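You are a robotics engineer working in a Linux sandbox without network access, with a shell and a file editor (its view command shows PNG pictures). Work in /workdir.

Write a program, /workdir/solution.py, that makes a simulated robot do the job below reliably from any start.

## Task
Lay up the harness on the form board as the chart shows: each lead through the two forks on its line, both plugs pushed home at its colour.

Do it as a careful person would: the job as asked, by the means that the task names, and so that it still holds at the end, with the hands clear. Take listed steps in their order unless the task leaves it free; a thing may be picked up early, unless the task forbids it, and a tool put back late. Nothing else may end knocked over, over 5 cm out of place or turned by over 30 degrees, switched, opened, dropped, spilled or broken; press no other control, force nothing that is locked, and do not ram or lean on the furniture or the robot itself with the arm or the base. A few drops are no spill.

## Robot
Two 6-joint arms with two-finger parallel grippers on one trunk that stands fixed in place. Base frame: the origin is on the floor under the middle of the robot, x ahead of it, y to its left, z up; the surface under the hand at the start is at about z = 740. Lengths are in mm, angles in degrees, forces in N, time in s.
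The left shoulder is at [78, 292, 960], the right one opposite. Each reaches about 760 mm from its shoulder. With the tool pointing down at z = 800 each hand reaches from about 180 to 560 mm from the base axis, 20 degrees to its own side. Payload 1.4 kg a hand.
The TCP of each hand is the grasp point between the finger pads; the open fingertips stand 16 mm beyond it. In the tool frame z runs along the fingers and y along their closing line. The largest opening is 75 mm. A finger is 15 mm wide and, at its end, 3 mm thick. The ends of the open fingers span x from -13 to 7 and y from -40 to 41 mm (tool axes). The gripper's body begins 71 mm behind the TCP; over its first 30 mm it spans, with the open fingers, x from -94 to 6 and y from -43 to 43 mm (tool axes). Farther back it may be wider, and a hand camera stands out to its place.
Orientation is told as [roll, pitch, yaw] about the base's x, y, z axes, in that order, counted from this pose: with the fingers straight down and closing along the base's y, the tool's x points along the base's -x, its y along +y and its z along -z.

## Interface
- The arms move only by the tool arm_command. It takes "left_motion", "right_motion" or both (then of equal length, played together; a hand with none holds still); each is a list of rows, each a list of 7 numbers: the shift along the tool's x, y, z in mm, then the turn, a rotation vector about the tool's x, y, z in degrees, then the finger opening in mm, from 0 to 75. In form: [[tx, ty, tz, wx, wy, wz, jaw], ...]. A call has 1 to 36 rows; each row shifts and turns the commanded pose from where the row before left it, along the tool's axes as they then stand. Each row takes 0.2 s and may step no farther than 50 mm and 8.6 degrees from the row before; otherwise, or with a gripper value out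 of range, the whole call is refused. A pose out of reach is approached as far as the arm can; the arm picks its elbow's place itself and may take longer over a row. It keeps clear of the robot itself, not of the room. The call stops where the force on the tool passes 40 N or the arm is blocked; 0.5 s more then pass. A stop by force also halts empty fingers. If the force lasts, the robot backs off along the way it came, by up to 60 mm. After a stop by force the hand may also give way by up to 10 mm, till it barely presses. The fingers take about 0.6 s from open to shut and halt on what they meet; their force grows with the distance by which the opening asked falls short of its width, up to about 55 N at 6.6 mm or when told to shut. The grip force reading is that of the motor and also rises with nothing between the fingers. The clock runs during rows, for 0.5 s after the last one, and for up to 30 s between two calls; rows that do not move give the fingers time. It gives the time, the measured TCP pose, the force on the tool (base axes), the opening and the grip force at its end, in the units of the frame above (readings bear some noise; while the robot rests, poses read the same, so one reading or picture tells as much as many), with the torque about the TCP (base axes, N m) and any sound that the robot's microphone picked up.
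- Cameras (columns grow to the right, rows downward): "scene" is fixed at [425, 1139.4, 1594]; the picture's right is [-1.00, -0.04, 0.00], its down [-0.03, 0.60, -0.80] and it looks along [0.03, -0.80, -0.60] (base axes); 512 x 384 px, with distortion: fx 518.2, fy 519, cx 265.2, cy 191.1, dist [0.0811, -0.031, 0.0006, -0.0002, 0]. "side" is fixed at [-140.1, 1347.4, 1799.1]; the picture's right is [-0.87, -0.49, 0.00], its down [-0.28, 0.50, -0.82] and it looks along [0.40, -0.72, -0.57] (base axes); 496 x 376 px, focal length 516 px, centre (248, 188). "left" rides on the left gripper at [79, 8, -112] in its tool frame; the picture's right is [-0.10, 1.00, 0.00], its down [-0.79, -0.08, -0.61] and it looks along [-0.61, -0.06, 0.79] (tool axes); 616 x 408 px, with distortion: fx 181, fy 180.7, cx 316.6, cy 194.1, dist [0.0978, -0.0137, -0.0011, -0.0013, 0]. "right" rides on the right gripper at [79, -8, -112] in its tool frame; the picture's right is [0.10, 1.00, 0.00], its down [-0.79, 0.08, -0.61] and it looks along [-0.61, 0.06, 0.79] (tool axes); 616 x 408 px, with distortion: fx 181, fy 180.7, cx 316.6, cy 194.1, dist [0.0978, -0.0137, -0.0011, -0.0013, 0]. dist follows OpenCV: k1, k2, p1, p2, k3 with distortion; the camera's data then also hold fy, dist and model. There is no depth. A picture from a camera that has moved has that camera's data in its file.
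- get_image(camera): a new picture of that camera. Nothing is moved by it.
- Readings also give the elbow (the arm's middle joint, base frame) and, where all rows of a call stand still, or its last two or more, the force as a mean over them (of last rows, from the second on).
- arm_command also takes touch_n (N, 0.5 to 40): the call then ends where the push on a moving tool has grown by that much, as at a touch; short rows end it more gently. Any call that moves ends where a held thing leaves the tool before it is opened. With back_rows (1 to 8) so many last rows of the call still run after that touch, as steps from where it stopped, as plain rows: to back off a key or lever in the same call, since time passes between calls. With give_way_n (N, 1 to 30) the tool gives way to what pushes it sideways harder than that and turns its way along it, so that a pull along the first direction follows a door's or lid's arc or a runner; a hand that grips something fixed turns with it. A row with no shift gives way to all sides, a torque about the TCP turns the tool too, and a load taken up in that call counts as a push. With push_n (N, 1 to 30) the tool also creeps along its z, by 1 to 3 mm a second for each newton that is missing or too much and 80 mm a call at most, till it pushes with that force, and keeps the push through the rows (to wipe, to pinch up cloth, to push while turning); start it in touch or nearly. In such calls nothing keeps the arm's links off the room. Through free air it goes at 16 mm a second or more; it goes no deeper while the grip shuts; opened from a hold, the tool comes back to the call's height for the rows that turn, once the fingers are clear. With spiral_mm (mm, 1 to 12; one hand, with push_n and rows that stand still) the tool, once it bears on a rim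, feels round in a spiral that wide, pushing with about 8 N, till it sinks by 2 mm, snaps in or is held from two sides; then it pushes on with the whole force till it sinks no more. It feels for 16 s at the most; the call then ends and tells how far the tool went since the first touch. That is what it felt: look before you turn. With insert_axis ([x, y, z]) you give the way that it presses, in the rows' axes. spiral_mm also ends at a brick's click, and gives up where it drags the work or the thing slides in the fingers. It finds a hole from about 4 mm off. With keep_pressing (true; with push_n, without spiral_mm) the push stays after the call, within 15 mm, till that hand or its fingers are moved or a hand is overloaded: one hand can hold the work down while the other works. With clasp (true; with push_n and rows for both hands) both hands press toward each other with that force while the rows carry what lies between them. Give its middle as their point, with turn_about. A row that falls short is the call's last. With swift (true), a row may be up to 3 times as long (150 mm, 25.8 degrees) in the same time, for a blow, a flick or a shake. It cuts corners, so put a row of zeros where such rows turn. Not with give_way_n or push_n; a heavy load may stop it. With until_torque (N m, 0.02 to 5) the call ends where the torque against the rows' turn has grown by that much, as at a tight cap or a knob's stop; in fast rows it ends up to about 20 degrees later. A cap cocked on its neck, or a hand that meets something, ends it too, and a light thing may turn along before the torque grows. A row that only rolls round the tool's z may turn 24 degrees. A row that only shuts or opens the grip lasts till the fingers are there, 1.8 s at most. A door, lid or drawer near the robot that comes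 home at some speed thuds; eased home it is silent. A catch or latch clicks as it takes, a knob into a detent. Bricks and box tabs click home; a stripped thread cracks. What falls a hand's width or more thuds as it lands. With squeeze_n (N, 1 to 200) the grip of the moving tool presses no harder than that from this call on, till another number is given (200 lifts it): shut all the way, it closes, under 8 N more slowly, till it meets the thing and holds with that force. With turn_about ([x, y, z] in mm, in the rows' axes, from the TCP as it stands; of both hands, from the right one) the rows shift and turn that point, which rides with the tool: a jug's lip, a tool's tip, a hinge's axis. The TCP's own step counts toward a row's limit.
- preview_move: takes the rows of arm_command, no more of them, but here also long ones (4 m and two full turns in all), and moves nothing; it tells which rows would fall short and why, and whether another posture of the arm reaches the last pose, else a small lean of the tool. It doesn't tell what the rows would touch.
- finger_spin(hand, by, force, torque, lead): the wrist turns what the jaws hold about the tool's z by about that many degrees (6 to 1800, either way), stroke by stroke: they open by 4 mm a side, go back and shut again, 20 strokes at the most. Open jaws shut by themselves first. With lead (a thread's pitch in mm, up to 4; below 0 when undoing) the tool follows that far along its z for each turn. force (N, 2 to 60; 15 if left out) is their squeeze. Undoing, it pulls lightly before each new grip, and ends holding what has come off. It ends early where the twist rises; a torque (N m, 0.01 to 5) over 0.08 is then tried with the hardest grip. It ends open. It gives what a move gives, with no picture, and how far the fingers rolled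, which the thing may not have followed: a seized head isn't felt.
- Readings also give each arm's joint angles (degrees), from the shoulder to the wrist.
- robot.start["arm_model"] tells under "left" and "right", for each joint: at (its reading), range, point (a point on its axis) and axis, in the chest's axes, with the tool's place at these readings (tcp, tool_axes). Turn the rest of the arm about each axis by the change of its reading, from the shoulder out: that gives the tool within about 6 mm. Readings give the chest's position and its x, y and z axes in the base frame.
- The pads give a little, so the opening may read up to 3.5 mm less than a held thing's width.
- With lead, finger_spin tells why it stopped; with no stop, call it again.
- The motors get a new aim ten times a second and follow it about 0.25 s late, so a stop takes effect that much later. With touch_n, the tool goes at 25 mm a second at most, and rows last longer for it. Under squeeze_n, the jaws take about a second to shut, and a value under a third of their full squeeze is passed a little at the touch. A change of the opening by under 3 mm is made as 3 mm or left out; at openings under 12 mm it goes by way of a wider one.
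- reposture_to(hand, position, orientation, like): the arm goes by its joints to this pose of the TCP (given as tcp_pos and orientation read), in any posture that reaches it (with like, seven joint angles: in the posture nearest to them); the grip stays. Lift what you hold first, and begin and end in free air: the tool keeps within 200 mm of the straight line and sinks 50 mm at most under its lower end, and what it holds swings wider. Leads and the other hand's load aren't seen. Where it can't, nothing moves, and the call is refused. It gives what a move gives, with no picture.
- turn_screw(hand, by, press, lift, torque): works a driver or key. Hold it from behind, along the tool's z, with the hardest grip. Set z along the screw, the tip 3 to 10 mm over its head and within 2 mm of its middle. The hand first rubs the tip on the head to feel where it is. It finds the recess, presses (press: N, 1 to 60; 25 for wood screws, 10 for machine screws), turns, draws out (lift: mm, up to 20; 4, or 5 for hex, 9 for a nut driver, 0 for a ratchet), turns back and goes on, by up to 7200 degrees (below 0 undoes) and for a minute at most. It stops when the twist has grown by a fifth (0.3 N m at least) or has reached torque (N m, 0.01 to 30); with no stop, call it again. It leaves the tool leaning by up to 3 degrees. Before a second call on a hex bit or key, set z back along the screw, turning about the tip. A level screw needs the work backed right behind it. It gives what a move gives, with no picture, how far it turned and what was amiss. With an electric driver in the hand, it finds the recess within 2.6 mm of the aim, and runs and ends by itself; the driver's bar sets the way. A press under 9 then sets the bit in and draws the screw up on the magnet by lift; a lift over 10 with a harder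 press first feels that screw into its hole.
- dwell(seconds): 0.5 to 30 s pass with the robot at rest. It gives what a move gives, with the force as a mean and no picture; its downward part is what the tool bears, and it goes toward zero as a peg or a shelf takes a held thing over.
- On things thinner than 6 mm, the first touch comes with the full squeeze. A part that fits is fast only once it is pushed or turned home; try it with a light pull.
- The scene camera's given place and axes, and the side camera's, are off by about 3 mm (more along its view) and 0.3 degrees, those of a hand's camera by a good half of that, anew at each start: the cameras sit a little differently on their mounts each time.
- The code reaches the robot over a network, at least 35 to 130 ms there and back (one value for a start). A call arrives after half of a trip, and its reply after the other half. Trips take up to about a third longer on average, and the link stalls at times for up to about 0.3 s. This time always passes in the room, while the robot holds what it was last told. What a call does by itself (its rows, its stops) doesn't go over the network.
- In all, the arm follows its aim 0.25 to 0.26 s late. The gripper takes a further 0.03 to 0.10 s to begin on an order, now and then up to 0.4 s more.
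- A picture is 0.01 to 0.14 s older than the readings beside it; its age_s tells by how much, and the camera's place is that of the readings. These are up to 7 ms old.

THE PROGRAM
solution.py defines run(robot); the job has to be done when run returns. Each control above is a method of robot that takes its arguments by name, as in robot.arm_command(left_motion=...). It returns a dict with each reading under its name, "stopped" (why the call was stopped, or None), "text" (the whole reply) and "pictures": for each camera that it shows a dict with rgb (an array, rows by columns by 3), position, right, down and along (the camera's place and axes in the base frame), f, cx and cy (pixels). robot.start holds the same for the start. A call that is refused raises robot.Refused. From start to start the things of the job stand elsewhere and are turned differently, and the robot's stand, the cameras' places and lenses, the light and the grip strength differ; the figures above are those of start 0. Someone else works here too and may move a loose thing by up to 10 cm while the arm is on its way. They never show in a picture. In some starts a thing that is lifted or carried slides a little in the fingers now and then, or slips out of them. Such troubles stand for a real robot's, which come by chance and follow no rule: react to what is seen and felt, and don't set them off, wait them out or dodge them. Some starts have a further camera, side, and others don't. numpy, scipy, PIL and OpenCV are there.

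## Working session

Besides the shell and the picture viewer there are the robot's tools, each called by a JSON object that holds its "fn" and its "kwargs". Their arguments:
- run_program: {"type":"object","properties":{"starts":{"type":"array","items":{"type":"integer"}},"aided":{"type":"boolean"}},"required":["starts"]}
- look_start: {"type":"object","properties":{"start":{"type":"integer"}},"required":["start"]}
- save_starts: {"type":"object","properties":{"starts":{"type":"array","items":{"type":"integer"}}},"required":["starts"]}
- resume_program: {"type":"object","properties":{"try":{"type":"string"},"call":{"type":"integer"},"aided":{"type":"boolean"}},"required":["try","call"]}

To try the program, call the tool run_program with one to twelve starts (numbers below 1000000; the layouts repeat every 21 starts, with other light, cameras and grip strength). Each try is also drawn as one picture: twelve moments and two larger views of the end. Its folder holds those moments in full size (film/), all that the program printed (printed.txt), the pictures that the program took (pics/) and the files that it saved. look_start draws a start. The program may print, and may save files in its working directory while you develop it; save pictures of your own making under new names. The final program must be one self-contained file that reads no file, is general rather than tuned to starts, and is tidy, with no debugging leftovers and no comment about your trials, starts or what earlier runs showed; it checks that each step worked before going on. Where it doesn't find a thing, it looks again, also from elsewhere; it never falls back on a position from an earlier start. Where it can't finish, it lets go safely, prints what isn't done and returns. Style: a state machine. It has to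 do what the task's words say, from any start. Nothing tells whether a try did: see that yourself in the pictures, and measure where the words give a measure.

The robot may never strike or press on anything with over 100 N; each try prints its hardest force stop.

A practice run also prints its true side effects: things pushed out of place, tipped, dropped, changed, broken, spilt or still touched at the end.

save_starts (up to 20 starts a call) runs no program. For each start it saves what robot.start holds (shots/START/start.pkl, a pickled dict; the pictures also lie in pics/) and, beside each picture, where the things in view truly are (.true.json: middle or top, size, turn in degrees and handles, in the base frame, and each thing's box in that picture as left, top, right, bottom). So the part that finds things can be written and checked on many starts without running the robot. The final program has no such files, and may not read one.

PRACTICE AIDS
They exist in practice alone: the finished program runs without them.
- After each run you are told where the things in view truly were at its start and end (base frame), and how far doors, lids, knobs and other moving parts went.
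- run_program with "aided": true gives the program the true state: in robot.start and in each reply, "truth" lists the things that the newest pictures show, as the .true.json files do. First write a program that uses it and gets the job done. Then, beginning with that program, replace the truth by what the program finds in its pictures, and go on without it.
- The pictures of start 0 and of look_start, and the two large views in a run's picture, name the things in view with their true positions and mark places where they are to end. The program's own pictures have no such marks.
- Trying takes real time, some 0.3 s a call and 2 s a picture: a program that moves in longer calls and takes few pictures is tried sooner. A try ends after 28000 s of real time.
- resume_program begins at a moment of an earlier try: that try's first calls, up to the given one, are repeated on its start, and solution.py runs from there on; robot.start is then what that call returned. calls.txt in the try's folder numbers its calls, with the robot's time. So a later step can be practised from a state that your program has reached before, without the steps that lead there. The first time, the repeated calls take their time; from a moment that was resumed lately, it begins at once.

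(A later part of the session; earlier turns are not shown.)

```bash
cd /workdir; sed -n 481,1085p tmp/final_v2.py
```

```text
    rays = view.rays(pixels) @ view.camera[:3, :3] @ mount[:3, :3].T
    lengths = np.linalg.lstsq(np.c_[-rays[0], rays[1]], (opening + 1.5) * Y, rcond=None)[0]
    return mount[:3, 3] + lengths @ rays / 2


# ---------------------------------------------------------------- the arms

CAMERA_MOUNT = {"left": pose((79.2, 8.1, -112.3), turn((-28.46, -31.37, 91.75))),
                "right": pose((78.6, -8.0, -112.5), turn((-30.59, -27.72, 81.12)))}
# Where fingertips() puts the tips when a camera sits exactly on its mount.
TIPS_SEEN = np.array([6.5, 0.0, 9.0])
# N m for a radian, and the share of a joint's give that its motor doesn't read.
JOINT_STIFFNESS = np.array([73.0, 73.0, 73.0, 9.5, 9.5, 9.5])
JOINT_FLEX = np.array([0.1, 0.1, 0.1, 0.055, 0.055, 0.055])
# How far friction lets each joint trail its command, in degrees.
JOINT_PLAY = np.array([0.16, 0.75, 0.36, 0.25, 0.33, 0.25])


class PoseError:
    """Gaussian-process estimate of the step from a hand's read pose to its true one, learnt from board sightings."""

    def __init__(self, chain):
        self.chain, self.sightings = chain, []
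        self.known, self.inverse, self.weights = [], None, None

    def describe(self, read, moment):
        q = self.chain.solve(read)[0]
        jac = self.chain.jacobian(q)
        basis = np.zeros((6, 21))
        basis[3:, :6] = 2.0 * jac[3:]
        basis[:, 6:12] = 0.3 * jac
        basis[:3, 12:15], basis[3:, 15:18] = 8.0 * np.eye(3), 0.4 * np.eye(3)
        basis[:3, 18:] = 1.5 * read[:3, :3]
        place = np.r_[read[:3, 3], 150 * read[:3, 0], 250 * read[:3, 2]]
        return basis, place, moment

    @staticmethod
    def kernel(first, second):
        (basis_a, place_a, time_a), (basis_b, place_b, time_b) = (map(np.array, zip(*s)) for s in (first, second))
        far = norm(place_a[:, None] - place_b[None])
        smooth = np.exp(-0.5 * (far / 250) ** 2)
        local = np.exp(-far / 60 - np.abs(time_a[:, None] - time_b[None]) / 12)
        return (basis_a.reshape(-1, 21) @ basis_b.reshape(-1, 21).T
                + np.kron(smooth, np.diag([4, 4, 4, 0.5, 0.5, 0.5]))
                + np.kron(local, np.diag([1, 1, 1, 0.1, 0.1, 0.1])))

    def add(self, read, moment, step, covariance):
        self.sightings.append((self.describe(read, moment), step, covariance))
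        if len(self.sightings) > 36:
            places = np.array([s[0][1] for s in self.sightings])
            gaps = norm(places[:, None] - places[None]) + 1e6 * np.tri(len(places))
            del self.sightings[int(gaps[:-6].min(1).argmin())]
        self.known = [s[0] for s in self.sightings]
        gram = self.kernel(self.known, self.known)
        for i, (_, _, noise) in enumerate(self.sightings):
            gram[6 * i:6 * i + 6, 6 * i:6 * i + 6] += noise + 1e-4 * np.eye(6)
        self.inverse = np.linalg.inv(gram)
        self.weights = self.inverse @ np.concatenate([s[1] for s in self.sightings])

    def predict(self, read, moment, with_spread=False):
        here = [self.describe(read, moment)]
        if self.weights is None:
            step, covariance = np.zeros(6), self.kernel(here, here)
        else:
            link = self.kernel(here, self.known)
            step = link @ self.weights
            covariance = self.kernel(here, here) - link @ self.inverse @ link.T if with_spread else None
        return (step, np.sqrt(np.abs(np.diag(covariance)))) if with_spread else step


class Arm:
    """One arm: what it reads, what it was last told, and where its tool truly is."""

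    def __init__(self, side, start):
        joints = start["arm_model"][side]["point"]
        base = np.array(start["chest position"]) + [joints[0][0], joints[0][1], joints[1][2]]
        self.side, self.mount, self.outward = side, CAMERA_MOUNT[side], Y if side == "left" else -Y
        self.chain = Chain(base, 1 if side == "right" else -1)
        self.error, self.white = PoseError(self.chain), np.zeros(3)
        self.take(start)
        self.command, self.jaw, self.adrift = self.read, WIDEST, True
        self.sag, self.sense = np.zeros(6), np.zeros(6)

    def take(self, reply):
        angles = Rotation.from_euler("xyz", reply[self.side + "_orientation"], degrees=True)
        self.read = pose(reply[self.side + "_tcp_pos"], angles.as_matrix() @ DOWN)
        self.q = np.delete(reply[self.side + "_joint angles"], 2)
        self.width, self.time = reply[self.side + "_gripper_width"], reply["time"]

    @property
    def tool(self):
        return nudged(self.read, self.error.predict(self.read, self.time))

    def as_read(self, tool):
        """The pose that the arm reads when its tool truly stands at the given one."""
        return nudged(tool, -self.error.predict(tool, self.time))

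    @property
    def aim(self):
        """The commanded joint angles."""
        return self.chain.solve(self.command)[0]

    def command_for(self, angles):
        """The pose to command for joint angles, kept inside their ranges and short of a straight elbow."""
        low, high = (JOINT_RANGE + [0.7, -0.7]).T
        low[2] = FOREARM_ANGLE + 12
        return self.chain.forward(np.clip(angles, low, high))

    def path(self, start, goal, count):
        """Joint angles from one read pose to another: along a straight line, or directly where that is out of reach."""
        step, shares = step_between(start, goal), np.arange(1, count + 1) / count
        q0, q1 = self.chain.solve(start)[0], self.chain.solve(goal)[0]
        poses = [nudged(start, step * share) for share in shares]
        angles = [self.chain.solve(p)[0] for p in poses]
        if np.abs(np.diff([q0] + angles, axis=0)).max() < 20 and all(self.chain.margin(p) > 1 for p in poses):
            return angles
        return [q0 + (q1 - q0) * share for share in shares]

    def course(self, angles):
        """Commands that take the joints through rows of angles, each joint led by its sag and its play."""
        commands, before = [], self.q
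        for q in angles:
            moving = np.abs(q - before) > 0.15
            self.sense, before = np.where(moving, np.sign(q - before), self.sense), np.where(moving, q, before)
            commands.append(self.command_for(q + self.sag + JOINT_PLAY * self.sense))
        return commands

    def yield_to(self, force, point):
        """How far the soft joints give (degrees) when a point of the tool presses with a force."""
        lever = self.chain.jacobian(self.q, apply(self.read, point))[:3] / np.radians(1) / 1000
        return np.degrees(lever.T @ force / JOINT_STIFFNESS)

    def joint_step(self, step, point):
        """The change of the joints that moves a point of the tool by a small step; the sticky shoulder rests."""
        weights = np.array([1, 1, 1, 0.6, 0.6, 0.6])
        jac = self.chain.jacobian(self.q, apply(self.read, point)) * weights[:, None]
        return np.linalg.solve(jac.T @ jac + np.diag([0.02, 1e4, 0.05, 0.02, 0.02, 0.02]), jac.T @ (weights * step))


class Rig:
    """The robot's two arms and its cameras."""

    def __init__(self, robot):
        self.robot = robot
        self.arms = [Arm(side, robot.start) for side in ("left", "right")]
        self.board, self.snapped = None, False
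        self.fixed = {name: None for name in ("scene", "side") if name in robot.start["pictures"]}

    def play(self, paths):
        """Sends each arm its list of commanded poses; tells whether all rows ran.

        After a stop, both arms go on from where they have come to rest."""
        length = max(len(p) for p in paths.values())
        stages = [{arm: arm.command for arm in paths}]
        for i in range(length):
            before = stages[-1]
            steps = {arm: step_between(before[arm], path[min(i, len(path) - 1)]) for arm, path in paths.items()}
            count = int(max(max(norm(s[:3]) / 48, norm(s[3:]) / 8.4) for s in steps.values())) + 1
            stages += [{arm: nudged(before[arm], steps[arm] * (k + 1) / count) for arm in paths} for k in range(count)]
        for first in range(1, len(stages), 36):
            motions = {}
            for arm in paths:
                rows = motions[arm.side + "_motion"] = []
                for stage in stages[first:first + 36]:
                    step = inv(arm.command) @ stage[arm]
                    rows.append([*step[:3, 3].tolist(), *turn_of(step[:3, :3]).tolist(), float(arm.jaw)])
                    arm.command = stage[arm]
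            if not self.send(**motions):
                self.send(**{arm.side + "_motion": [[0, 0, 0, 0, 0, 0, float(arm.jaw)]] * 4 for arm in paths})
                for arm in self.arms:
                    arm.command, arm.sag, arm.adrift = arm.read, np.zeros(6), True
                return False
        return True

    def send(self, **motions):
        try:
            reply = self.robot.arm_command(**motions)
        except self.robot.Refused:
            return False
        self.snapped |= "snap" in str(reply.get("heard"))
        for arm in self.arms:
            arm.take(reply)
        return not reply["stopped"] and "out of reach" not in reply["text"]

    def reposture(self, arm, angles):
        """Sends an arm by its joints to given angles. That also settles its command, which a stop leaves adrift."""
        command = arm.command_for(angles)
        orientation = Rotation.from_matrix(command[:3, :3] @ DOWN).as_euler("xyz", degrees=True)
        try:
            reply = self.robot.reposture_to(hand=arm.side, position=command[:3, 3].tolist(),
                                            orientation=orientation.tolist(), like=np.insert(angles, 2, 0).tolist())
        except self.robot.Refused:
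            return
        arm.take(reply)
        arm.adrift = bool(reply["stopped"])
        arm.command, arm.sag = arm.read if arm.adrift else command, np.zeros(6)

    def move(self, *stages, stride=30.0, touching=False):
        """Takes the tools through stages, each a true pose for one arm or both; in free air, notes how they sag."""
        arms = [arm for arm in self.arms if any(arm in stage for stage in stages)]
        for arm in arms:
            if arm.adrift and not touching:
                self.reposture(arm, arm.chain.solve(arm.read)[0])
        places = {arm: arm.read for arm in arms}
        angles = {arm: [arm.chain.solve(arm.read)[0]] * 2 for arm in arms}
        for stage in stages:
            goals = {**places, **{arm: arm.as_read(tool) for arm, tool in stage.items()}}
            steps = [step_between(places[arm], goals[arm]) for arm in arms]
            count = int(max(max(norm(s[:3]), 4.5 * norm(s[3:])) for s in steps) / stride) + 1
            for arm in arms:
                angles[arm] += arm.path(places[arm], goals[arm], count)
            places = goals
        paths = {}
        for arm in arms:
            rows = np.array(angles[arm] + 2 * angles[arm][-1:])
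            paths[arm] = arm.course((rows[:-2] + 2 * rows[1:-1] + rows[2:]) / 4 if stride > 8 else rows[2:-1])
        done = self.play(paths)
        for arm in arms:
            if done and not touching:
                arm.sag = np.clip((arm.sag + arm.aim - arm.q - JOINT_PLAY * arm.sense) / 2, -2, 2)
                arm.adrift |= bool(arm.jaw > 0 and np.abs(arm.sag).max() == 2)
        return done

    def travel(self, arm, tool):
        """Brings an empty hand over the fittings to a pose."""
        def raised(t):
            return shifted(t, max(0, self.board[2, 3] + 100 - t[2, 3]) * Z)

        near = norm((tool - arm.tool)[:2, 3]) < 25
        stages = [{arm: tool}] if near else [{arm: raised(arm.tool)}, {arm: raised(tool)}, {arm: tool}]
        return self.move(*stages, stride=20 if near else 40)

    def shift_joints(self, arm, *changes):
        """Turns the joints by small angles in turn, taking up the play of those that change their way."""
        aim, commands = arm.aim, []
        for change in changes:
            sense = np.where(np.abs(change) > 0.07, np.sign(change), arm.sense)
            change, arm.sense = change + 0.85 * JOINT_PLAY * (sense - arm.sense), sense
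            rows = max(2, int(np.abs(change).max() / 3) + 1)
            commands += [arm.command_for(aim + change * min(1, (i + 1) / rows)) for i in range(rows + 1)]
            aim = aim + change
        return self.play({arm: commands})

    def set_jaws(self, openings, rows=4):
        for arm, opening in openings.items():
            arm.jaw = opening
        return self.play({arm: [arm.command] * rows for arm in openings})

    def picture(self, camera, usual_white=np.zeros(3)):
        return View(self.robot.get_image(camera=camera)["pictures"][camera], usual_white)

    def overview(self, name):
        """A picture from a fixed camera, placed as the board has shown it to stand."""
        view = self.picture(name)
        if self.fixed[name] is not None:
            view.camera = self.fixed[name]
        return view

    def shoot(self, arm):
        """A picture from a hand at rest, with the pose and the time that the arm read then."""
        for _ in range(4):
            view, before = self.picture(arm.side, arm.white), arm.read
            view.read = arm.read = view.camera @ inv(CAMERA_MOUNT[arm.side])
            if norm((arm.read - before)[:3, 3]) < 1.5:
                break
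        view.time = arm.time
        view.block_gripper()
        return view

    def place(self, arm, view, loaded=False):
        """Sets a hand's picture right by the board, where that shows; an unloaded arm learns its error from it."""
        step, spread = arm.error.predict(view.read, view.time, True)
        spread = 2 * spread + [1, 1, 1, 0.3, 0.3, 0.3]
        if loaded:
            flex = arm.chain.jacobian(arm.q) @ (JOINT_FLEX * (arm.q - arm.aim))
            step, spread = step + flex, spread + 0.3 * np.abs(flex)
        frame = inv(self.board) @ nudged(view.read, step)

        def starts():
            if spread[3:].max() < 2.5:
                yield np.zeros(6)
            yield np.r_[0, 0, 0, view.coarse_turn(frame, arm.mount, np.clip(1.5 * spread[3:].max(), 2, 8))]
            yield from (np.r_[shift, 0, 0, 0] for shift in (5 * Y, -5 * Y, 5 * X, -5 * X))

        fits = []
        for start in starts():
            fits.append(view.fit_board(frame, arm.mount, spread, start))
            if fits[-1][2] > 0.7 * fits[-1][3]:
                break
        state, covariance, fitting, shown = max(fits, key=lambda fit: fit[2] - 0.3 * fit[3])
        placed = fitting >= 25 and fitting > 0.5 * shown
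        view.doubt = np.sqrt(covariance[2, 2]) if placed else spread[2] / 2
        view.tool = self.board @ nudged(frame, state) if placed else nudged(view.read, step)
        if placed and not loaded:
            arm.error.add(view.read, view.time, step_between(view.read, view.tool), covariance)
        view.camera = view.tool @ arm.mount
        return view

    def look(self, arm, loaded=False):
        return self.place(arm, self.shoot(arm), loaded)

    def park(self, *arms):
        """Takes empty hands out of the way, each to its own side."""
< truncated lines 304-324 >
...-79, 8) for x in np.linspace(-86, -2, 6) for y in np.linspace(-37, 37, 5)]
    spheres += [(86, 0, -120, 38), (35, 0, -135, 25), (-44, 0, -125, 42)]
    spheres = np.array(spheres, float)
    return spheres[:, :3], spheres[:, 3]


HAND_CENTRES, HAND_RADII = hand_spheres(14)


def boot_grip(roll, tilt):
    """The tool's pose in the plug's frame: fingers shut on the round boot, their straight edge behind the body."""
    lean = np.radians([abs(roll), tilt])
    rotation = turn(roll * Y) @ turn(-tilt * X) @ np.array([[0, 1, 0], [1, 0, 0], [0, 0, -1.0]])
    beyond = (BODY_HALF[2] - 1 - (BOOT_WIDTH / 2 + 3) * np.sin(lean[0])) / np.cos(lean[0]) - 6 * abs(np.sin(lean[1]))
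    edge = np.array([0, -BODY_HALF[1] - (BODY_HALF[2] if tilt > 0 else beyond) * abs(np.tan(lean[1])), 0])
    return pose(edge - rotation @ [FINGER_EDGE, 0, FINGERTIP - max(beyond, 3.5)], rotation)


def clearance(chain, board, tool):
    """How far the hand and wrist keep from the board's fittings and the table; the fingertips may come closer."""
    joints = chain.frames(chain.solve(tool)[0])[0]
    centres = apply(inv(board), np.vstack([apply(tool, HAND_CENTRES), joints[3:5], (joints[2] + 2 * joints[3]) / 3]))
    gaps = np.maximum(OBSTACLES[:, 0] - centres[:, None], centres[:, None] - OBSTACLES[:, 1])
    distance = norm(np.maximum(gaps, 0)) + np.minimum(gaps.max(2), 0)
    lying = centres[:, 2] + BOARD_THICKNESS
    tips = np.r_[HAND_CENTRES[:, 2] > 0, False, False, False]
    on_board = gaps[:, len(HOUSINGS), :2].max(1) < -4
    distance[tips & on_board, len(HOUSINGS)] += 8
    lying[tips] += 8
    return float(np.min(np.minimum(distance.min(1), lying) - np.r_[HAND_RADII, 50, 45, 40]))


def room(arm, board, tool):
    """How comfortably an arm stands at a pose: below 0 where it can't reach or would touch something."""
    reach = arm.chain.margin(arm.as_read(tool)) - 3
    return reach if reach < 0 else min(reach, 4 * (clearance(arm.chain, board, tool) - 1.5))


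def plan_grip(arm, board, plug, stops=()):
    """The easiest grip on a lying plug that also serves at the stops (plug poses): its cost and the grip, or None."""
    best, plug = None, shifted(plug, (lying_level(board, plug) - plug[2, 3]) * Z)
    rolls, tilts = range(-65, 66, 5), (0, 10, -10) if stops else range(-30, 31, 10)
    if stops:
        serving = [abs(r) for r in rolls if all(room(arm, board, stop @ boot_grip(r, 0)) > 6 for stop in stops)]
        rolls = [r for r in rolls if abs(r) <= max(20, min(serving, default=40))]
    for cost, roll, tilt in sorted((abs(r) + max(0, abs(r) - 30) + 1.5 * abs(t), r, t) for r in rolls for t in tilts):
        if best and cost >= best[0]:
            break
        grip, rooms = boot_grip(roll, tilt), []
        for place in (plug, shifted(plug, 50 * Z), *stops):
            rooms.append(room(arm, board, place @ grip))
            if rooms[-1] < 0:
                break
        cost += 1.5 * max(0, 10 - min(rooms)) + 1.5 * max(0, 18 - min(rooms[2:], default=18))
        if min(rooms) >= 0 and (not best or cost < best[0]):
            best = cost, grip
    return best


def reaching(arm, point):
    """The most upright pose, with the camera to the outside, that brings a tool to a point with ease."""
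    way = point - arm.chain.base
    heading, upright = turn(np.degrees(np.arctan2(way[1], way[0])) * Z), turn(-90 * arm.outward[1] * Z) @ DOWN
    tools = [pose(point, heading @ turn(-lean * Y) @ upright) for lean in range(0, 140, 5)]
    return max(tools, key=lambda tool: min(arm.chain.margin(tool), 14))


def within_reach(arm, point):
    """The point itself, or the nearest one at its height that the arm reaches."""
    for share in np.arange(1, 0.3, -0.025):
        nearer = point + (arm.chain.base - point) * (1 - share, 1 - share, 0)
        if arm.chain.margin(reaching(arm, nearer)) > 9:
            break
    return nearer


def facing(position, way):
    """A level plug's pose with its nose pointing that way."""
    return pose(position, turn(np.degrees(np.arctan2(-way[0], way[1])) * Z))


def socket_poses(colour):
    """Poses (board frame) of a lead's two plugs when they are home."""
    a, _, b, _ = LINES[colour]
    return (facing([a[0], a[1] - BODY_HALF[1], HOLE_HEIGHT], Y), facing([b[0], b[1] + BODY_HALF[1], HOLE_HEIGHT], -Y))


def laying_poses(colour, slack):
    """Poses (board frame) of a lead's plugs that stretch it through both its forks, with so much slack."""
    first, second = (np.r_[FORKS[i], 0] for i in (0, LINES[colour][1]))
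    inward = 4 * np.sign(second[0]) * X
    way = unit(second - first - 2 * inward)
    a = first + inward - 95 * way
    return facing(a + 42 * Z, -way), facing(a + (LEAD_LENGTH[colour] - slack) * way + 52 * Z, way)


# ---------------------------------------------------------------- finding the board and the plugs

TABLE_HEIGHT = 740.0


def plan_grid(x_range, y_range, z, cell):
    xs, ys = np.arange(*x_range, cell), np.arange(*y_range, cell)
    return np.stack(np.broadcast_arrays(xs[:, None], ys[None], z), -1).astype(float)


def find_board(view):
    """The board's pose as a view shows it; None where it doesn't show."""
    cell, half = 4.0, (65, 95)
    grid = plan_grid((100, 1000), (-800, 800), TABLE_HEIGHT + BOARD_THICKNESS, cell)
    pixels = view.project(grid)
    plan = np.where(view.open_at(pixels), np.minimum(sample(view.maps["white"], pixels), 0.8), 0.3).astype(np.float32)
    local = plan_grid(*[(-h * cell, (h + 0.5) * cell) for h in half], 0, cell)
    guesses = []
    for yaw in range(-24, 25, 3):
        beyond = (np.abs(local @ turn(yaw * Z))[..., :2] - BOARD_HALF).max(-1)
        inside, outside = (beyond < 0) & (beyond > -30), (beyond > 0) & (beyond < 24)
        pattern = (inside / inside.sum() - outside / outside.sum()).astype(np.float32)
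        scores = cv2.matchTemplate(plan, pattern, cv2.TM_CCORR)
        for i, j in np.argwhere(scores >= cv2.dilate(scores, np.ones((9, 9), np.uint8))):
            guesses.append((scores[i, j], pose(grid[i + half[0], j + half[1]], turn(yaw * Z))))
    best, board = 0.4, None
    for _, guess in sorted(guesses, key=lambda g: -g[0])[:6]:
        for along in (0, -25, 25, -50, 50, -75, 75):
            start = guess @ pose(along * Y)
            state, _, fitting, shown = view.fit_board(np.eye(4), inv(start) @ view.camera, (12, 12, 5, 0.3, 0.3, 2),
                                                      spans=(5, 4, 3, 2.5, 2))
            if fitting >= 100 and fitting > best * shown:
                best, board = fitting / shown, start @ inv(nudged(np.eye(4), state))
        if best > 0.5:
            break
    return board


def plug_probes():
    """Points in a lying plug's frame that should show its colour, and points around it that should not."""
    inside = [(x, y, z) for x in (-7, 0, 7) for y in (-11, -4, 4, 11) for z in (-3, 6)]
    inside += [(x, y, 1) for x in (-4, 4) for y in (17, 23)] * 3 + [(0, y, -3) for y in (-28, -34, -40)]
    outside = [(x, y, 0) for x in (-17, 17) for y in (-12, -4, 4, 12)] + [(x, 32, 0) for x in (-6, 0, 6)]
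    outside += [(x, y, 0) for x in (-1, 1) for x, y in ((13 * x, 23), (9 * x, -21), (9 * x, -27))] + [(0, -19, 0)] * 2
    return np.array(inside, float), np.array(outside, float)


PROBES_INSIDE, PROBES_OUTSIDE = plug_probes()


def plug_worth(view, colour, places, turns):
    """Up to 1, how much more of a colour shows inside a plug than round it, for each of its places and turns."""
    worth = 0
    for probes, sign in ((PROBES_INSIDE, 1), (PROBES_OUTSIDE, -1)):
        pixels = view.project(places[:, None, None] + np.einsum("tij,pj->tpi", turns, probes))
        seen = view.open_at(pixels, 0)
        coloured = np.sum(seen * sample(view.purity(colour), pixels), -1)
        worth = worth + sign * coloured / np.maximum(seen.sum(-1), 0.7 * len(probes))
    return worth


def find_plugs(view, board, colour):
    """Plugs of a colour that lie on the table or the board: pairs of a worth up to 1 and a pose, best first."""
    cell = 2.5
    grid = plan_grid((-230, 380), (-700, 700), 0, cell)
    grid[..., 2] = rest_height(grid) + BODY_HALF[2]
    pixels = view.project(apply(board, grid))
    plan = sample(view.purity(colour), pixels) * view.open_at(pixels, 1)
    bulk, around = cv2.blur(plan, (7, 7)), cv2.blur(plan, (33, 33))
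    peaks = (bulk > 0.5) & (around < 0.45) & (bulk + 1e-3 >= cv2.dilate(bulk, np.ones((9, 9), np.uint8)))
    peaks = cv2.dilate(peaks.astype(np.uint8), np.ones((3, 3), np.uint8))
    count, _, _, middles = cv2.connectedComponentsWithStats(peaks)
    eye, found = apply(inv(board), view.camera[:3, 3]), []
    turns = np.array([turn(yaw * Z) for yaw in range(0, 360, 10)])
    shifts = plan_grid((-12, 13), (-12, 13), 0, 3).reshape(-1, 3)
    ring = 42 * turns[::2, :, 0] - BODY_HALF[2] * Z
    for j, i in np.round(middles[1:count]).astype(int):
        middle = grid[i, j]
        if ray_hits_boxes(middle, (eye - middle)[None], HOUSINGS + [[2.0], [-2.0]], 1)[0]:
            continue
        on_paper = np.mean(sample(view.maps["white"], view.project(apply(board, middle + ring))) > 0.45) > 0.4
        if on_paper and np.any(np.abs(middle[:2]) > BOARD_HALF + 25):
            continue
        worth = plug_worth(view, colour, apply(board, middle + shifts), board[:3, :3] @ turns)
        s, t = np.unravel_index(worth.argmax(), worth.shape)
        place = middle + shifts[s]
        place[2] = rest_height(place) + BODY_HALF[2]
        found.append((float(worth[s, t]), board @ pose(place, turns[t])))
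    kept = []
    for worth, plug in sorted(found, key=lambda f: -f[0]):
        if worth > 0.4 and all(norm(plug[:3, 3] - other[:3, 3]) > 30 for _, other in kept):
            kept.append((worth, plug))
    return kept


def refind_plug(view, board, colour, guess, reach):
    """The lying plug that a close view shows within reach of a guess, or None.

    Its outline fits nearly as well end for end, so where its colour shows counts too."""
    def fitted(start):
        plug, share = view.fit_plug(board, colour, start, (5, 5, 0.5 + 1.5 * view.doubt, 1, 1, 8))
        return share + plug_worth(view, colour, plug[None, :3, 3], plug[None, :3, :3])[0, 0], share, plug

    fits, rough = [fitted(guess)], []
    if fits[0][1] < 0.88:
        rough = [found for found in find_plugs(view, board, colour) if norm((found[1] - guess)[:3, 3]) < reach][:3]
        fits += [fitted(start) for _, plug in rough for start in (plug, plug @ END_FOR_END)]
    fits.append(fitted(fits[0][2] @ END_FOR_END))
    _, share, plug = max(fits, key=lambda fit: fit[0])
    return plug if share > 0.55 else next((plug for worth, plug in rough if worth > 0.85), None)


def likeliest_plugs(sightings, known, length):
    """The loose plugs of a lead that several views agree on best, beside its known plugs; None while in doubt."""
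    votes = []
    for _, plug in sorted(itertools.chain(*sightings), key=lambda f: -f[0]):
        others = known + [p for _, p in votes]
        if all(norm(plug[:3, 3] - other[:3, 3]) > 30 for other in others):
            near = [max((w for w, p in found if norm(p[:3, 3] - plug[:3, 3]) < 22), default=0) for found in sightings]
            votes.append((sum(max(0, worth - 0.5) for worth in near), plug))
    choices = []
    for chosen in itertools.combinations([vote for vote in votes if vote[0] > 0.25], 2 - len(known)):
        a, b = known + [plug for _, plug in chosen]
        if norm(a[:3, 3] - b[:3, 3]) < length + 35:
            choices.append((sum(vote for vote, _ in chosen), [plug for _, plug in chosen]))
    return max(choices, key=lambda choice: choice[0])[1] if choices else None


def pointing_away(plug, other, length):
    """A plug's pose, turned end for end if it points at its fellow although the lead between them lies straight."""
    way = (plug - other)[:3, 3]
    return plug @ END_FOR_END if norm(way) > 0.9 * length and unit(way) @ plug[:3, 1] < -0.3 else plug


def misses_fork(views, board, colour, fork, uppermost):
    """Whether several views tell that a lead doesn't pass between a fork's prongs.

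    The uppermost lead has to show there. Another may be covered, so it has to show plainly elsewhere."""
    places = plan_grid((-70, 71), (2, 80), 0, 2.0)[..., [0, 2, 1]].reshape(-1, 3)
    ways = unit([(x, 1, z) for x in (-1.2, -0.8, -0.4, 0, 0.4, 0.8, 1.2) for z in (-0.4, 0, 0.4)])
    stretches, worth = ways[:, None] * np.arange(0, 16, 4.0)[:, None], 0
    for side in (-1, 1):
        points = apply(board, np.r_[fork, 0] + places[:, None, None] + side * stretches)
        total, count = 0, 0
        for view in views:
            pixels = view.project(points)
            seen = view.open_at(pixels)
            total, count = total + np.sum(seen * sample(view.purity(colour), pixels), -1), count + np.sum(seen, -1)
        worth = worth + (total / np.maximum(count, 10)).max(1) / 2
    inside = (np.abs(places[:, 0]) < FORK_HALF_GAP) & (places[:, 2] < FORK_HEIGHT - 10)
    between, elsewhere = worth[inside].max(), worth[~inside].max()
    return between < max(0.45, elsewhere - 0.15) if uppermost else elsewhere > max(0.8, between + 0.15)


def best_way(worth):
    """The row, for each column, of the unbroken way across a map that gathers the most worth."""
    totals = [worth[:, 0]]
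    for column in worth.T[1:]:
        before = np.pad(totals[-1], 1, constant_values=-np.inf)
        totals.append(column + np.max([before[:-2] - 0.1, before[1:-1], before[2:] - 0.1], 0))
    rows = [int(totals[-1].argmax())]
    for total in totals[-2::-1]:
        near = np.clip(rows[-1] + np.array([0, -1, 1]), 0, len(total) - 1)
        rows.append(near[np.argmax(total[near] - (0, 0.1, 0.1))])
    return np.array(rows[::-1])


def follow_leads(views, board):
    """Follows the loose leads across the table.

    Gives their colours in the order in which they come free (those in front first, upper before lower),
    and the colours of those that run into the chart's fold and out of it again."""
    cell = 1.5
    grid = plan_grid((-230, 300), (-560, 560), 3 - BOARD_THICKNESS, cell)
    points, nearest = apply(board, grid), np.where(np.all(np.abs(grid[..., :2]) < BOARD_HALF + 5, -1), 0, 450.0)
    plans, white, dark = np.zeros((len(COLOURS), *nearest.shape)), np.zeros(nearest.shape), np.zeros(nearest.shape)
    for view in views:
        pixels, far = view.project(points), norm(points - view.camera[:3, 3])
        better, close = view.open_at(pixels) & (far < nearest), view.open_at(pixels) & (far < 350)
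        plans[:, better] = [sample(view.purity(colour), pixels[better]) for colour in COLOURS]
        nearest[better] = far[better]
        rgb = sample(view.rgb, pixels)
        bright = rgb.min(2) > np.maximum(0.42, 0.75 * rgb.max(2))
        white, dark = white + (close & bright), dark + (close & ~bright)
    paper = ((white > dark) & (grid[..., 0] > BOARD_HALF[0] + 45)).astype(np.uint8)
    for operation, size in ((cv2.MORPH_OPEN, 3), (cv2.MORPH_CLOSE, 15)):
```

```bash
cd /workdir; sed -n 1086,1400p tmp/final_v2.py
```

```text
        paper = cv2.morphologyEx(paper, operation, np.ones((size, size), np.uint8))
    ranks, caught = {}, set()
    for colour, own in zip(COLOURS, plans):
        others = np.clip(2 * (plans.sum(0) - own) - 1, 0, 1)
        way = best_way(own - others), np.arange(own.shape[1])
        depth = own[way] @ grid[way][:, 0] / (own[way].sum() + 1)
        ranks[colour] = depth > 0, round(others[way].sum()), depth
        bare = cell * np.cumsum(own[way] * (1 - paper[way]))
        hidden = cell * np.sum(paper[way] * (bare > 30) * (bare < bare[-1] - 30))
        if hidden > 5:
            caught.add(colour)
    return sorted(COLOURS, key=ranks.get), caught


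# ---------------------------------------------------------------- handling one plug

LOOSE, HELD, HOME, SEATED = "lying loose", "held", "home and held", "in its socket and let go"
# How far a plug may be off its guess, along and about its own axes.
GRIPPED_SPREAD, HELD_SPREAD = (2, 3, 0.7, 2, 3, 6), (0.5, 1.5, 0.25, 4, 1, 3)
SLID_SPREAD, SEATED_SPREAD = (1.5, 5, 1.5, 14, 10, 6), (0.7, 5, 0.3, 1.5, 0.7, 4)
WIDE_SPANS = (14, 11, 8, 6, 4, 3, 2.5, 2.5)
# How deep the nose is when it has reached the latch, and the widest gap that shows beside a plug that is home.
AT_LATCH, HOME_GAP = 4.5, 1.7
TOUCH_FORCE, FEED_FORCES, HOME_FORCES = 2.0, (7, 9, 11, 13), (28, 33, 38, 43)


class End:
    """One end of a lead with the hand that works it."""

    def __init__(self, rig, colour, index):
        self.rig, self.colour, self.index, self.arm = rig, colour, index, rig.arms[index]
        self.socket = rig.board @ socket_poses(colour)[index]
        self.mouth, self.stops = self.socket @ pose(BODY_HALF[1] * Y), (self.socket, self.before_socket(18))
        self.state, self.lying, self.hold, self.berth = LOOSE, None, None, None
        self.grip, self.square, self.misses = None, False, 0
        self.nose, self.boot, self.unsure, self.depth = None, None, None, -np.inf

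    def before_socket(self, gap):
        return self.socket @ pose([0, -NOSE_LENGTH - gap, 0])

    def tool_for(self, plug):
        return plug @ inv(self.hold)

    def eased(self, plug, most=60):
        """The tool's pose that carries the plug there, rolled about the lead no more than reach and room ask for."""
        tools = {roll: self.tool_for(plug @ pose(rotation=turn(roll * Y))) for roll in range(-most, most + 1, 5)}
        ease = {roll: min(room(self.arm, self.rig.board, tool), 12) - 0.1 * abs(roll) for roll, tool in tools.items()}
        return tools[max(ease, key=ease.get)]

    @property
    def plug(self):
        return self.lying if self.state == LOOSE else self.arm.tool @ self.hold if self.state == HELD else self.socket

    def sight(self, reach=150):
        """Finds the lying plug anew, within reach of where it was; tells whether it is there."""
        view = self.rig.look(self.arm)
        plug = refind_plug(view, self.rig.board, self.colour, self.lying, reach)
        if plug is not None:
            plug = self.arm.tool @ inv(view.tool) @ plug
        self.lying = None if plug is None else facing(plug[:3, 3], plug[:3, 1])
        return plug is not None

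    def plan(self):
        """The cost of the best grip on the lying plug, that grip, and whether it is square: fit for the socket too."""
        for stops in (self.stops, ()):
            plan = plan_grip(self.arm, self.rig.board, self.lying, stops)
            if plan:
                return *plan, bool(stops)
        return np.inf, None, False

    def pick(self, grip, square):
        """Takes the plug by its boot; tells whether the hand holds it. Breaks off if the plug has moved.

        The fingers come down behind the plug's body and close up to it. Where the hand leans, the lower one leads,
        so that the upper can't ride onto the body, and slides along the table till it is under the boot."""
        rig, arm, planned = self.rig, self.arm, self.lying
        slant, outward = abs(grip[0, 2]), np.sign(grip[0, 2]) * X
        askew = pose(BOOT, turn(-11 * grip[0, 2] * Z)) @ pose(-BOOT)
        short, under, ahead = -9 * slant ** 2, max(0, 10 * slant - 4), 5 + 4 * slant
        press = -4 - 6 * slant - 14 * max(0, slant - 0.5) if self.state == LOOSE else 0

        def tool(forth, out, height):
            return {arm: self.lying @ pose(forth * Y + out * outward + height * Z) @ askew @ grip}

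        def way_to(forth, out):
            return (tool(forth, out, 0)[arm] - arm.tool)[:3, 3] * (1, 1, 0)

        arm.jaw = 17
        for height in (70, 20)[int(norm((arm.tool - tool(-7, short, 40)[arm])[:3, 3]) < 40):]:
            if not (rig.travel(arm, tool(-7, short, height)[arm]) and self.sight()):
                return False
            change = step_between(planned, self.lying)
            if norm(change[:3]) > 25 or abs(change[5]) > 12:
                return False
        for _ in range(3):
            if norm(way_to(-7, short)) > 2 and not rig.move(tool(-7, short, 15), stride=6):
                return False
        if norm(way_to(-7, short)) > 6 or not rig.move(tool(-7, short, 2), stride=5):
            return False
        arm.jaw = 12.5
        shifts = way_to(-7, short / 4) + slant * Z, (ahead + 6) * self.lying[:3, 1]
        rig.shift_joints(arm, *[arm.joint_step(np.r_[shift, 0, 0, 0], FINGERTIP * Z) for shift in shifts])
        rig.move(tool(ahead, short / 4, press), tool(ahead, under, press - 4 * slant), stride=2.5, touching=True)
        rig.set_jaws({arm: 0})
        self.lying = self.lying @ askew
        if self.measure_grip(grip, slant) and (self.sits_square() or not square):
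            self.state, self.grip, self.square = HELD, grip, square
        else:
            self.let_go()
        return self.state == HELD

    def measure_grip(self, grip, slant):
        """Finds how the plug sits in the fingers that have just shut; tells whether they hold its boot."""
        view = self.rig.look(self.arm, loaded=True)
        shift = apply(view.tool @ inv(grip), BOOT) - apply(self.lying, BOOT)
        level = lying_level(self.rig.board, self.lying) if self.state == LOOSE else self.socket[2, 3]
        guess = shifted(self.lying, np.r_[shift[:2], 0.5 + level - self.lying[2, 3]])
        spread = GRIPPED_SPREAD + np.array([0, 0, view.doubt, 4 * slant, 10 * slant, 0])
        plug, share = view.fit_plug(self.rig.board, self.colour, guess, spread, BOOT, WIDE_SPANS)
        self.hold = inv(view.tool) @ plug
        return share > 0.5 and self.holds_boot() and (self.misses > 0 or self.arm.width > 5.5)

    def holds_boot(self):
        """Whether the fingers are on the boot, and not on the thinner lead behind it."""
        return 4.5 < self.arm.width < 8.5 and apply(self.hold, BOOT)[2] < FINGERTIP + 1

    def sits_square(self):
        """Whether the fingers hold the whole boot, well inside their tips."""
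        boot = apply(self.hold, BOOT)
        return self.arm.width > 6.1 and boot[0] < 5.5 and boot[2] < FINGERTIP - 1.5

    def follow(self, view):
        """Follows the plug's slipping in the fingers; tells whether it shows there."""
        guess, board = view.tool @ self.hold, self.rig.board
        plug, share = view.fit_plug(board, self.colour, guess, HELD_SPREAD, BOOT)
        if share < 0.7:
            slid, better = view.fit_plug(board, self.colour, guess, SLID_SPREAD, BOOT, WIDE_SPANS)
            if better > share + 0.15:
                plug, share = slid, better
        if share > 0.55:
            self.hold = inv(view.tool) @ plug
        return share > 0.3

    def check_hold(self):
        """Tells whether the fingers still hold the lead; a plug that has slid in them will want a new grip."""
        view = self.rig.look(self.arm)
        self.square = self.follow(view) and self.square and self.sits_square()
        if self.arm.width < 1.5:
            self.state, self.lying = LOOSE, None
        return self.state == HELD

    def let_go(self):
        """Opens the fingers a little and draws them up and away from the plug."""
        self.rig.set_jaws({self.arm: 16})
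        tool = self.arm.tool
        clear = shifted(tool, -14 * tool[:3, 2] - 3 * tool[:3, 0] + 4 * Z)
        self.rig.move({self.arm: clear}, {self.arm: shifted(clear, 35 * Z)}, stride=12, touching=True)

    def watch(self, loaded=True):
        """Notes where the nose's tip and the boot stand from the socket's mouth, and how deep the nose is in it.

        A picture tells least along its line of sight; so the depth is read where that line meets the socket's axis."""
        view = self.rig.look(self.arm, loaded)
        shows = self.follow(view)
        self.nose, self.boot = apply(inv(self.mouth) @ view.tool @ self.hold, [NOSE_TIP, BOOT])
        sight = self.nose - apply(inv(self.mouth), view.camera[:3, 3])
        self.unsure = unit(sight * (1, 0, 1))
        nearest = self.nose - sight * (self.nose @ self.unsure) / (sight @ self.unsure)
        in_line = shows and self.holds_boot() and norm(nearest[::2]) < 1.7 and -10 < self.nose @ self.unsure < 8
        self.depth = nearest[1] if in_line else -np.inf

    def sits_home(self):
        """Looks from above, and in doubt once more from elsewhere, whether the plug sits all the way in its socket."""
        for shift in (45 * Z, 55 * Z + 20 * self.arm.outward):
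            self.rig.travel(self.arm, shifted(self.socket @ self.grip, shift))
            view = self.rig.look(self.arm)
            plug, share = view.fit_plug(self.rig.board, self.colour, self.socket, SEATED_SPREAD, BODY_HALF[1] * Y)
            gap = -apply(inv(self.mouth) @ plug, BODY_HALF * [(-1, 1, 0), (1, 1, 0)])[:, 1].min()
            if share > 0.55 and gap < HOME_GAP:
                return True
        return False

    def change(self, shift=(0, 0, 0), force=0.0, roll=0.0):
        """The change of the joints that shifts the nose (socket's axes), adds to its push and rolls it."""
        arm, axes, nose = self.arm, self.socket[:3, :3], apply(self.hold, NOSE_TIP)
        return arm.joint_step(np.r_[axes @ shift, roll * axes[:, 1]], nose) + arm.yield_to(force * axes[:, 1], nose)

    def work(self, *changes, loaded=True):
        done = self.rig.shift_joints(self.arm, *changes)
        self.watch(loaded)
        return done and self.holds_boot()

    def caught(self):
        """Whether the nose has sunk into the mouth. One that rests well below it would seem just as deep."""
        return self.depth >= AT_LATCH or self.depth + self.nose[1] > 1.6 and self.nose @ self.unsure < 5

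    def find_mouth(self):
        """Sets the nose lightly on the socket's face and sweeps it along the line of sight till it catches."""
        self.rig.move({self.arm: self.tool_for(self.before_socket(8))}, stride=6)
        self.watch(loaded=False)
        for _ in range(3):
            if norm(self.nose[::2]) > 2.5 or self.nose[1] < -9:
                self.work(self.change(-self.nose - 5 * Y), loaded=False)
        for count in range(8):
            along = self.nose @ self.unsure
            aside, way = self.nose * (1, 0, 1) - along * self.unsure, -1 if along > 2.5 else 1
            start, end = -way * max(4, abs(along)), way * min(7 + count, 10)
            changes = [self.change((start - along) * self.unsure - aside),
                       self.change((max(0, -self.nose[1]) + (count > 0)) * Y, TOUCH_FORCE * (count == 0))]
            if norm(aside) < 3.5:
                changes += [self.change((end - start) / 3 * self.unsure)] * 3
                changes.append(self.change((2 * way - end) * self.unsure))
            if not self.work(*changes):
                return False
            if self.caught():
                return True
        return False

    def feed(self):
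        """Keeps the boot in line and rolls the caught nose to and fro till it slides in up to the latch."""
        for count, more in enumerate(np.diff([TOUCH_FORCE, *FEED_FORCES])):
            if self.depth >= AT_LATCH or not self.caught():
                break
            roll = 5 + 2 * count
            self.work(self.change(1.5 * Y - self.boot * (1, 0, 1), more),
                      *[self.change(roll=share * roll) for share in (1, -2, 1)])
        return self.depth >= AT_LATCH

    def push_home(self):
        """Gives the fed plug short, ever firmer pushes; tells whether it has snapped home."""
        arm = self.arm
        for force in HOME_FORCES:
            rest, push = arm.q + arm.sag + self.change(6 * Y - self.boot * (1, 0, 1)), self.change(force=1)
            forces = [*np.arange(12, force, 5), force, force, force, *np.arange(force - 6, 2, -6), 2, 2]
            self.rig.play({arm: [arm.command_for(rest + f * push) for f in forces]})
            self.watch()
            if self.rig.snapped or self.depth < AT_LATCH:
                break
        return self.rig.snapped

    def withdraw(self):
        """Takes the push off the plug and draws it straight back till it is clear of the socket."""
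        self.work(self.arm.q + self.arm.sag - self.arm.aim, self.change(-(max(self.nose[1], 0) + 12) * Y))
        for _ in range(8):
            if self.nose[1] > -5 and self.holds_boot():
                self.work(self.change(-4 * Y, -2), *[self.change(roll=roll) for roll in (3, -6, 3)])
        return self.nose[1] <= -5

    def unplug(self):
        """Draws a plug that is home, and still in the fingers, out of its socket."""
        self.state = HELD
        self.watch()
        self.withdraw()

    def take_back(self):
        """Grips a plug that was left in its socket again and draws it out. One that isn't there counts as loose."""
        for _ in range(3):
            self.lying = self.socket
            if self.pick(self.grip, True):
                self.unplug()
            elif self.lying is None:
                self.state = LOOSE
            if self.state != SEATED:
                break

    def insert(self):
        """Takes the plug from before its socket home, or back again; tells whether it is home."""
        self.rig.snapped = False
        if self.find_mouth() and self.feed() and self.push_home():
            self.state = HOME
        else:
            self.withdraw()
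        return self.state == HOME


# ---------------------------------------------------------------- the job, as a state machine

# How far before the board's middle a lead is laid out, how far apart the hands keep, and the slack between them.
LANE, HAND_GAP, SLACK = 145.0, 310.0, 10.0
STEPS_PER_LEAD = 44


class Setback(Exception):
    """A carrying move was stopped, or a plug is no longer held."""


class Job:
    """Each state is a method that does its step, checks it and returns the next state."""

    def __init__(self, robot):
        self.rig = Rig(robot)
        self.leads, self.waiting, self.caught, self.done = {}, [], set(), set()
        self.uppermost, self.fork_views = None, []
        self.colour, self.ends, self.steps, self.swapped, self.dragging = None, [], 0, False, False

    def run(self):
        state = self.find_the_board
        while state:
            if state not in (self.next_lead, self.inspect_plugs, self.inspect_forks):
                self.fork_views = []
            self.steps += 1
            try:
                state = state()
            except Setback:
                state = self.take_stock
            if self.steps > STEPS_PER_LEAD and state != self.next_lead:
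                state, self.steps = self.give_up_lead, 0

    # ---- helpers

    def those(self, state):
        return [end for end in self.ends if end.state == state]

    def carry(self, *stages, stride):
        if not self.rig.move(*stages, stride=stride):
```

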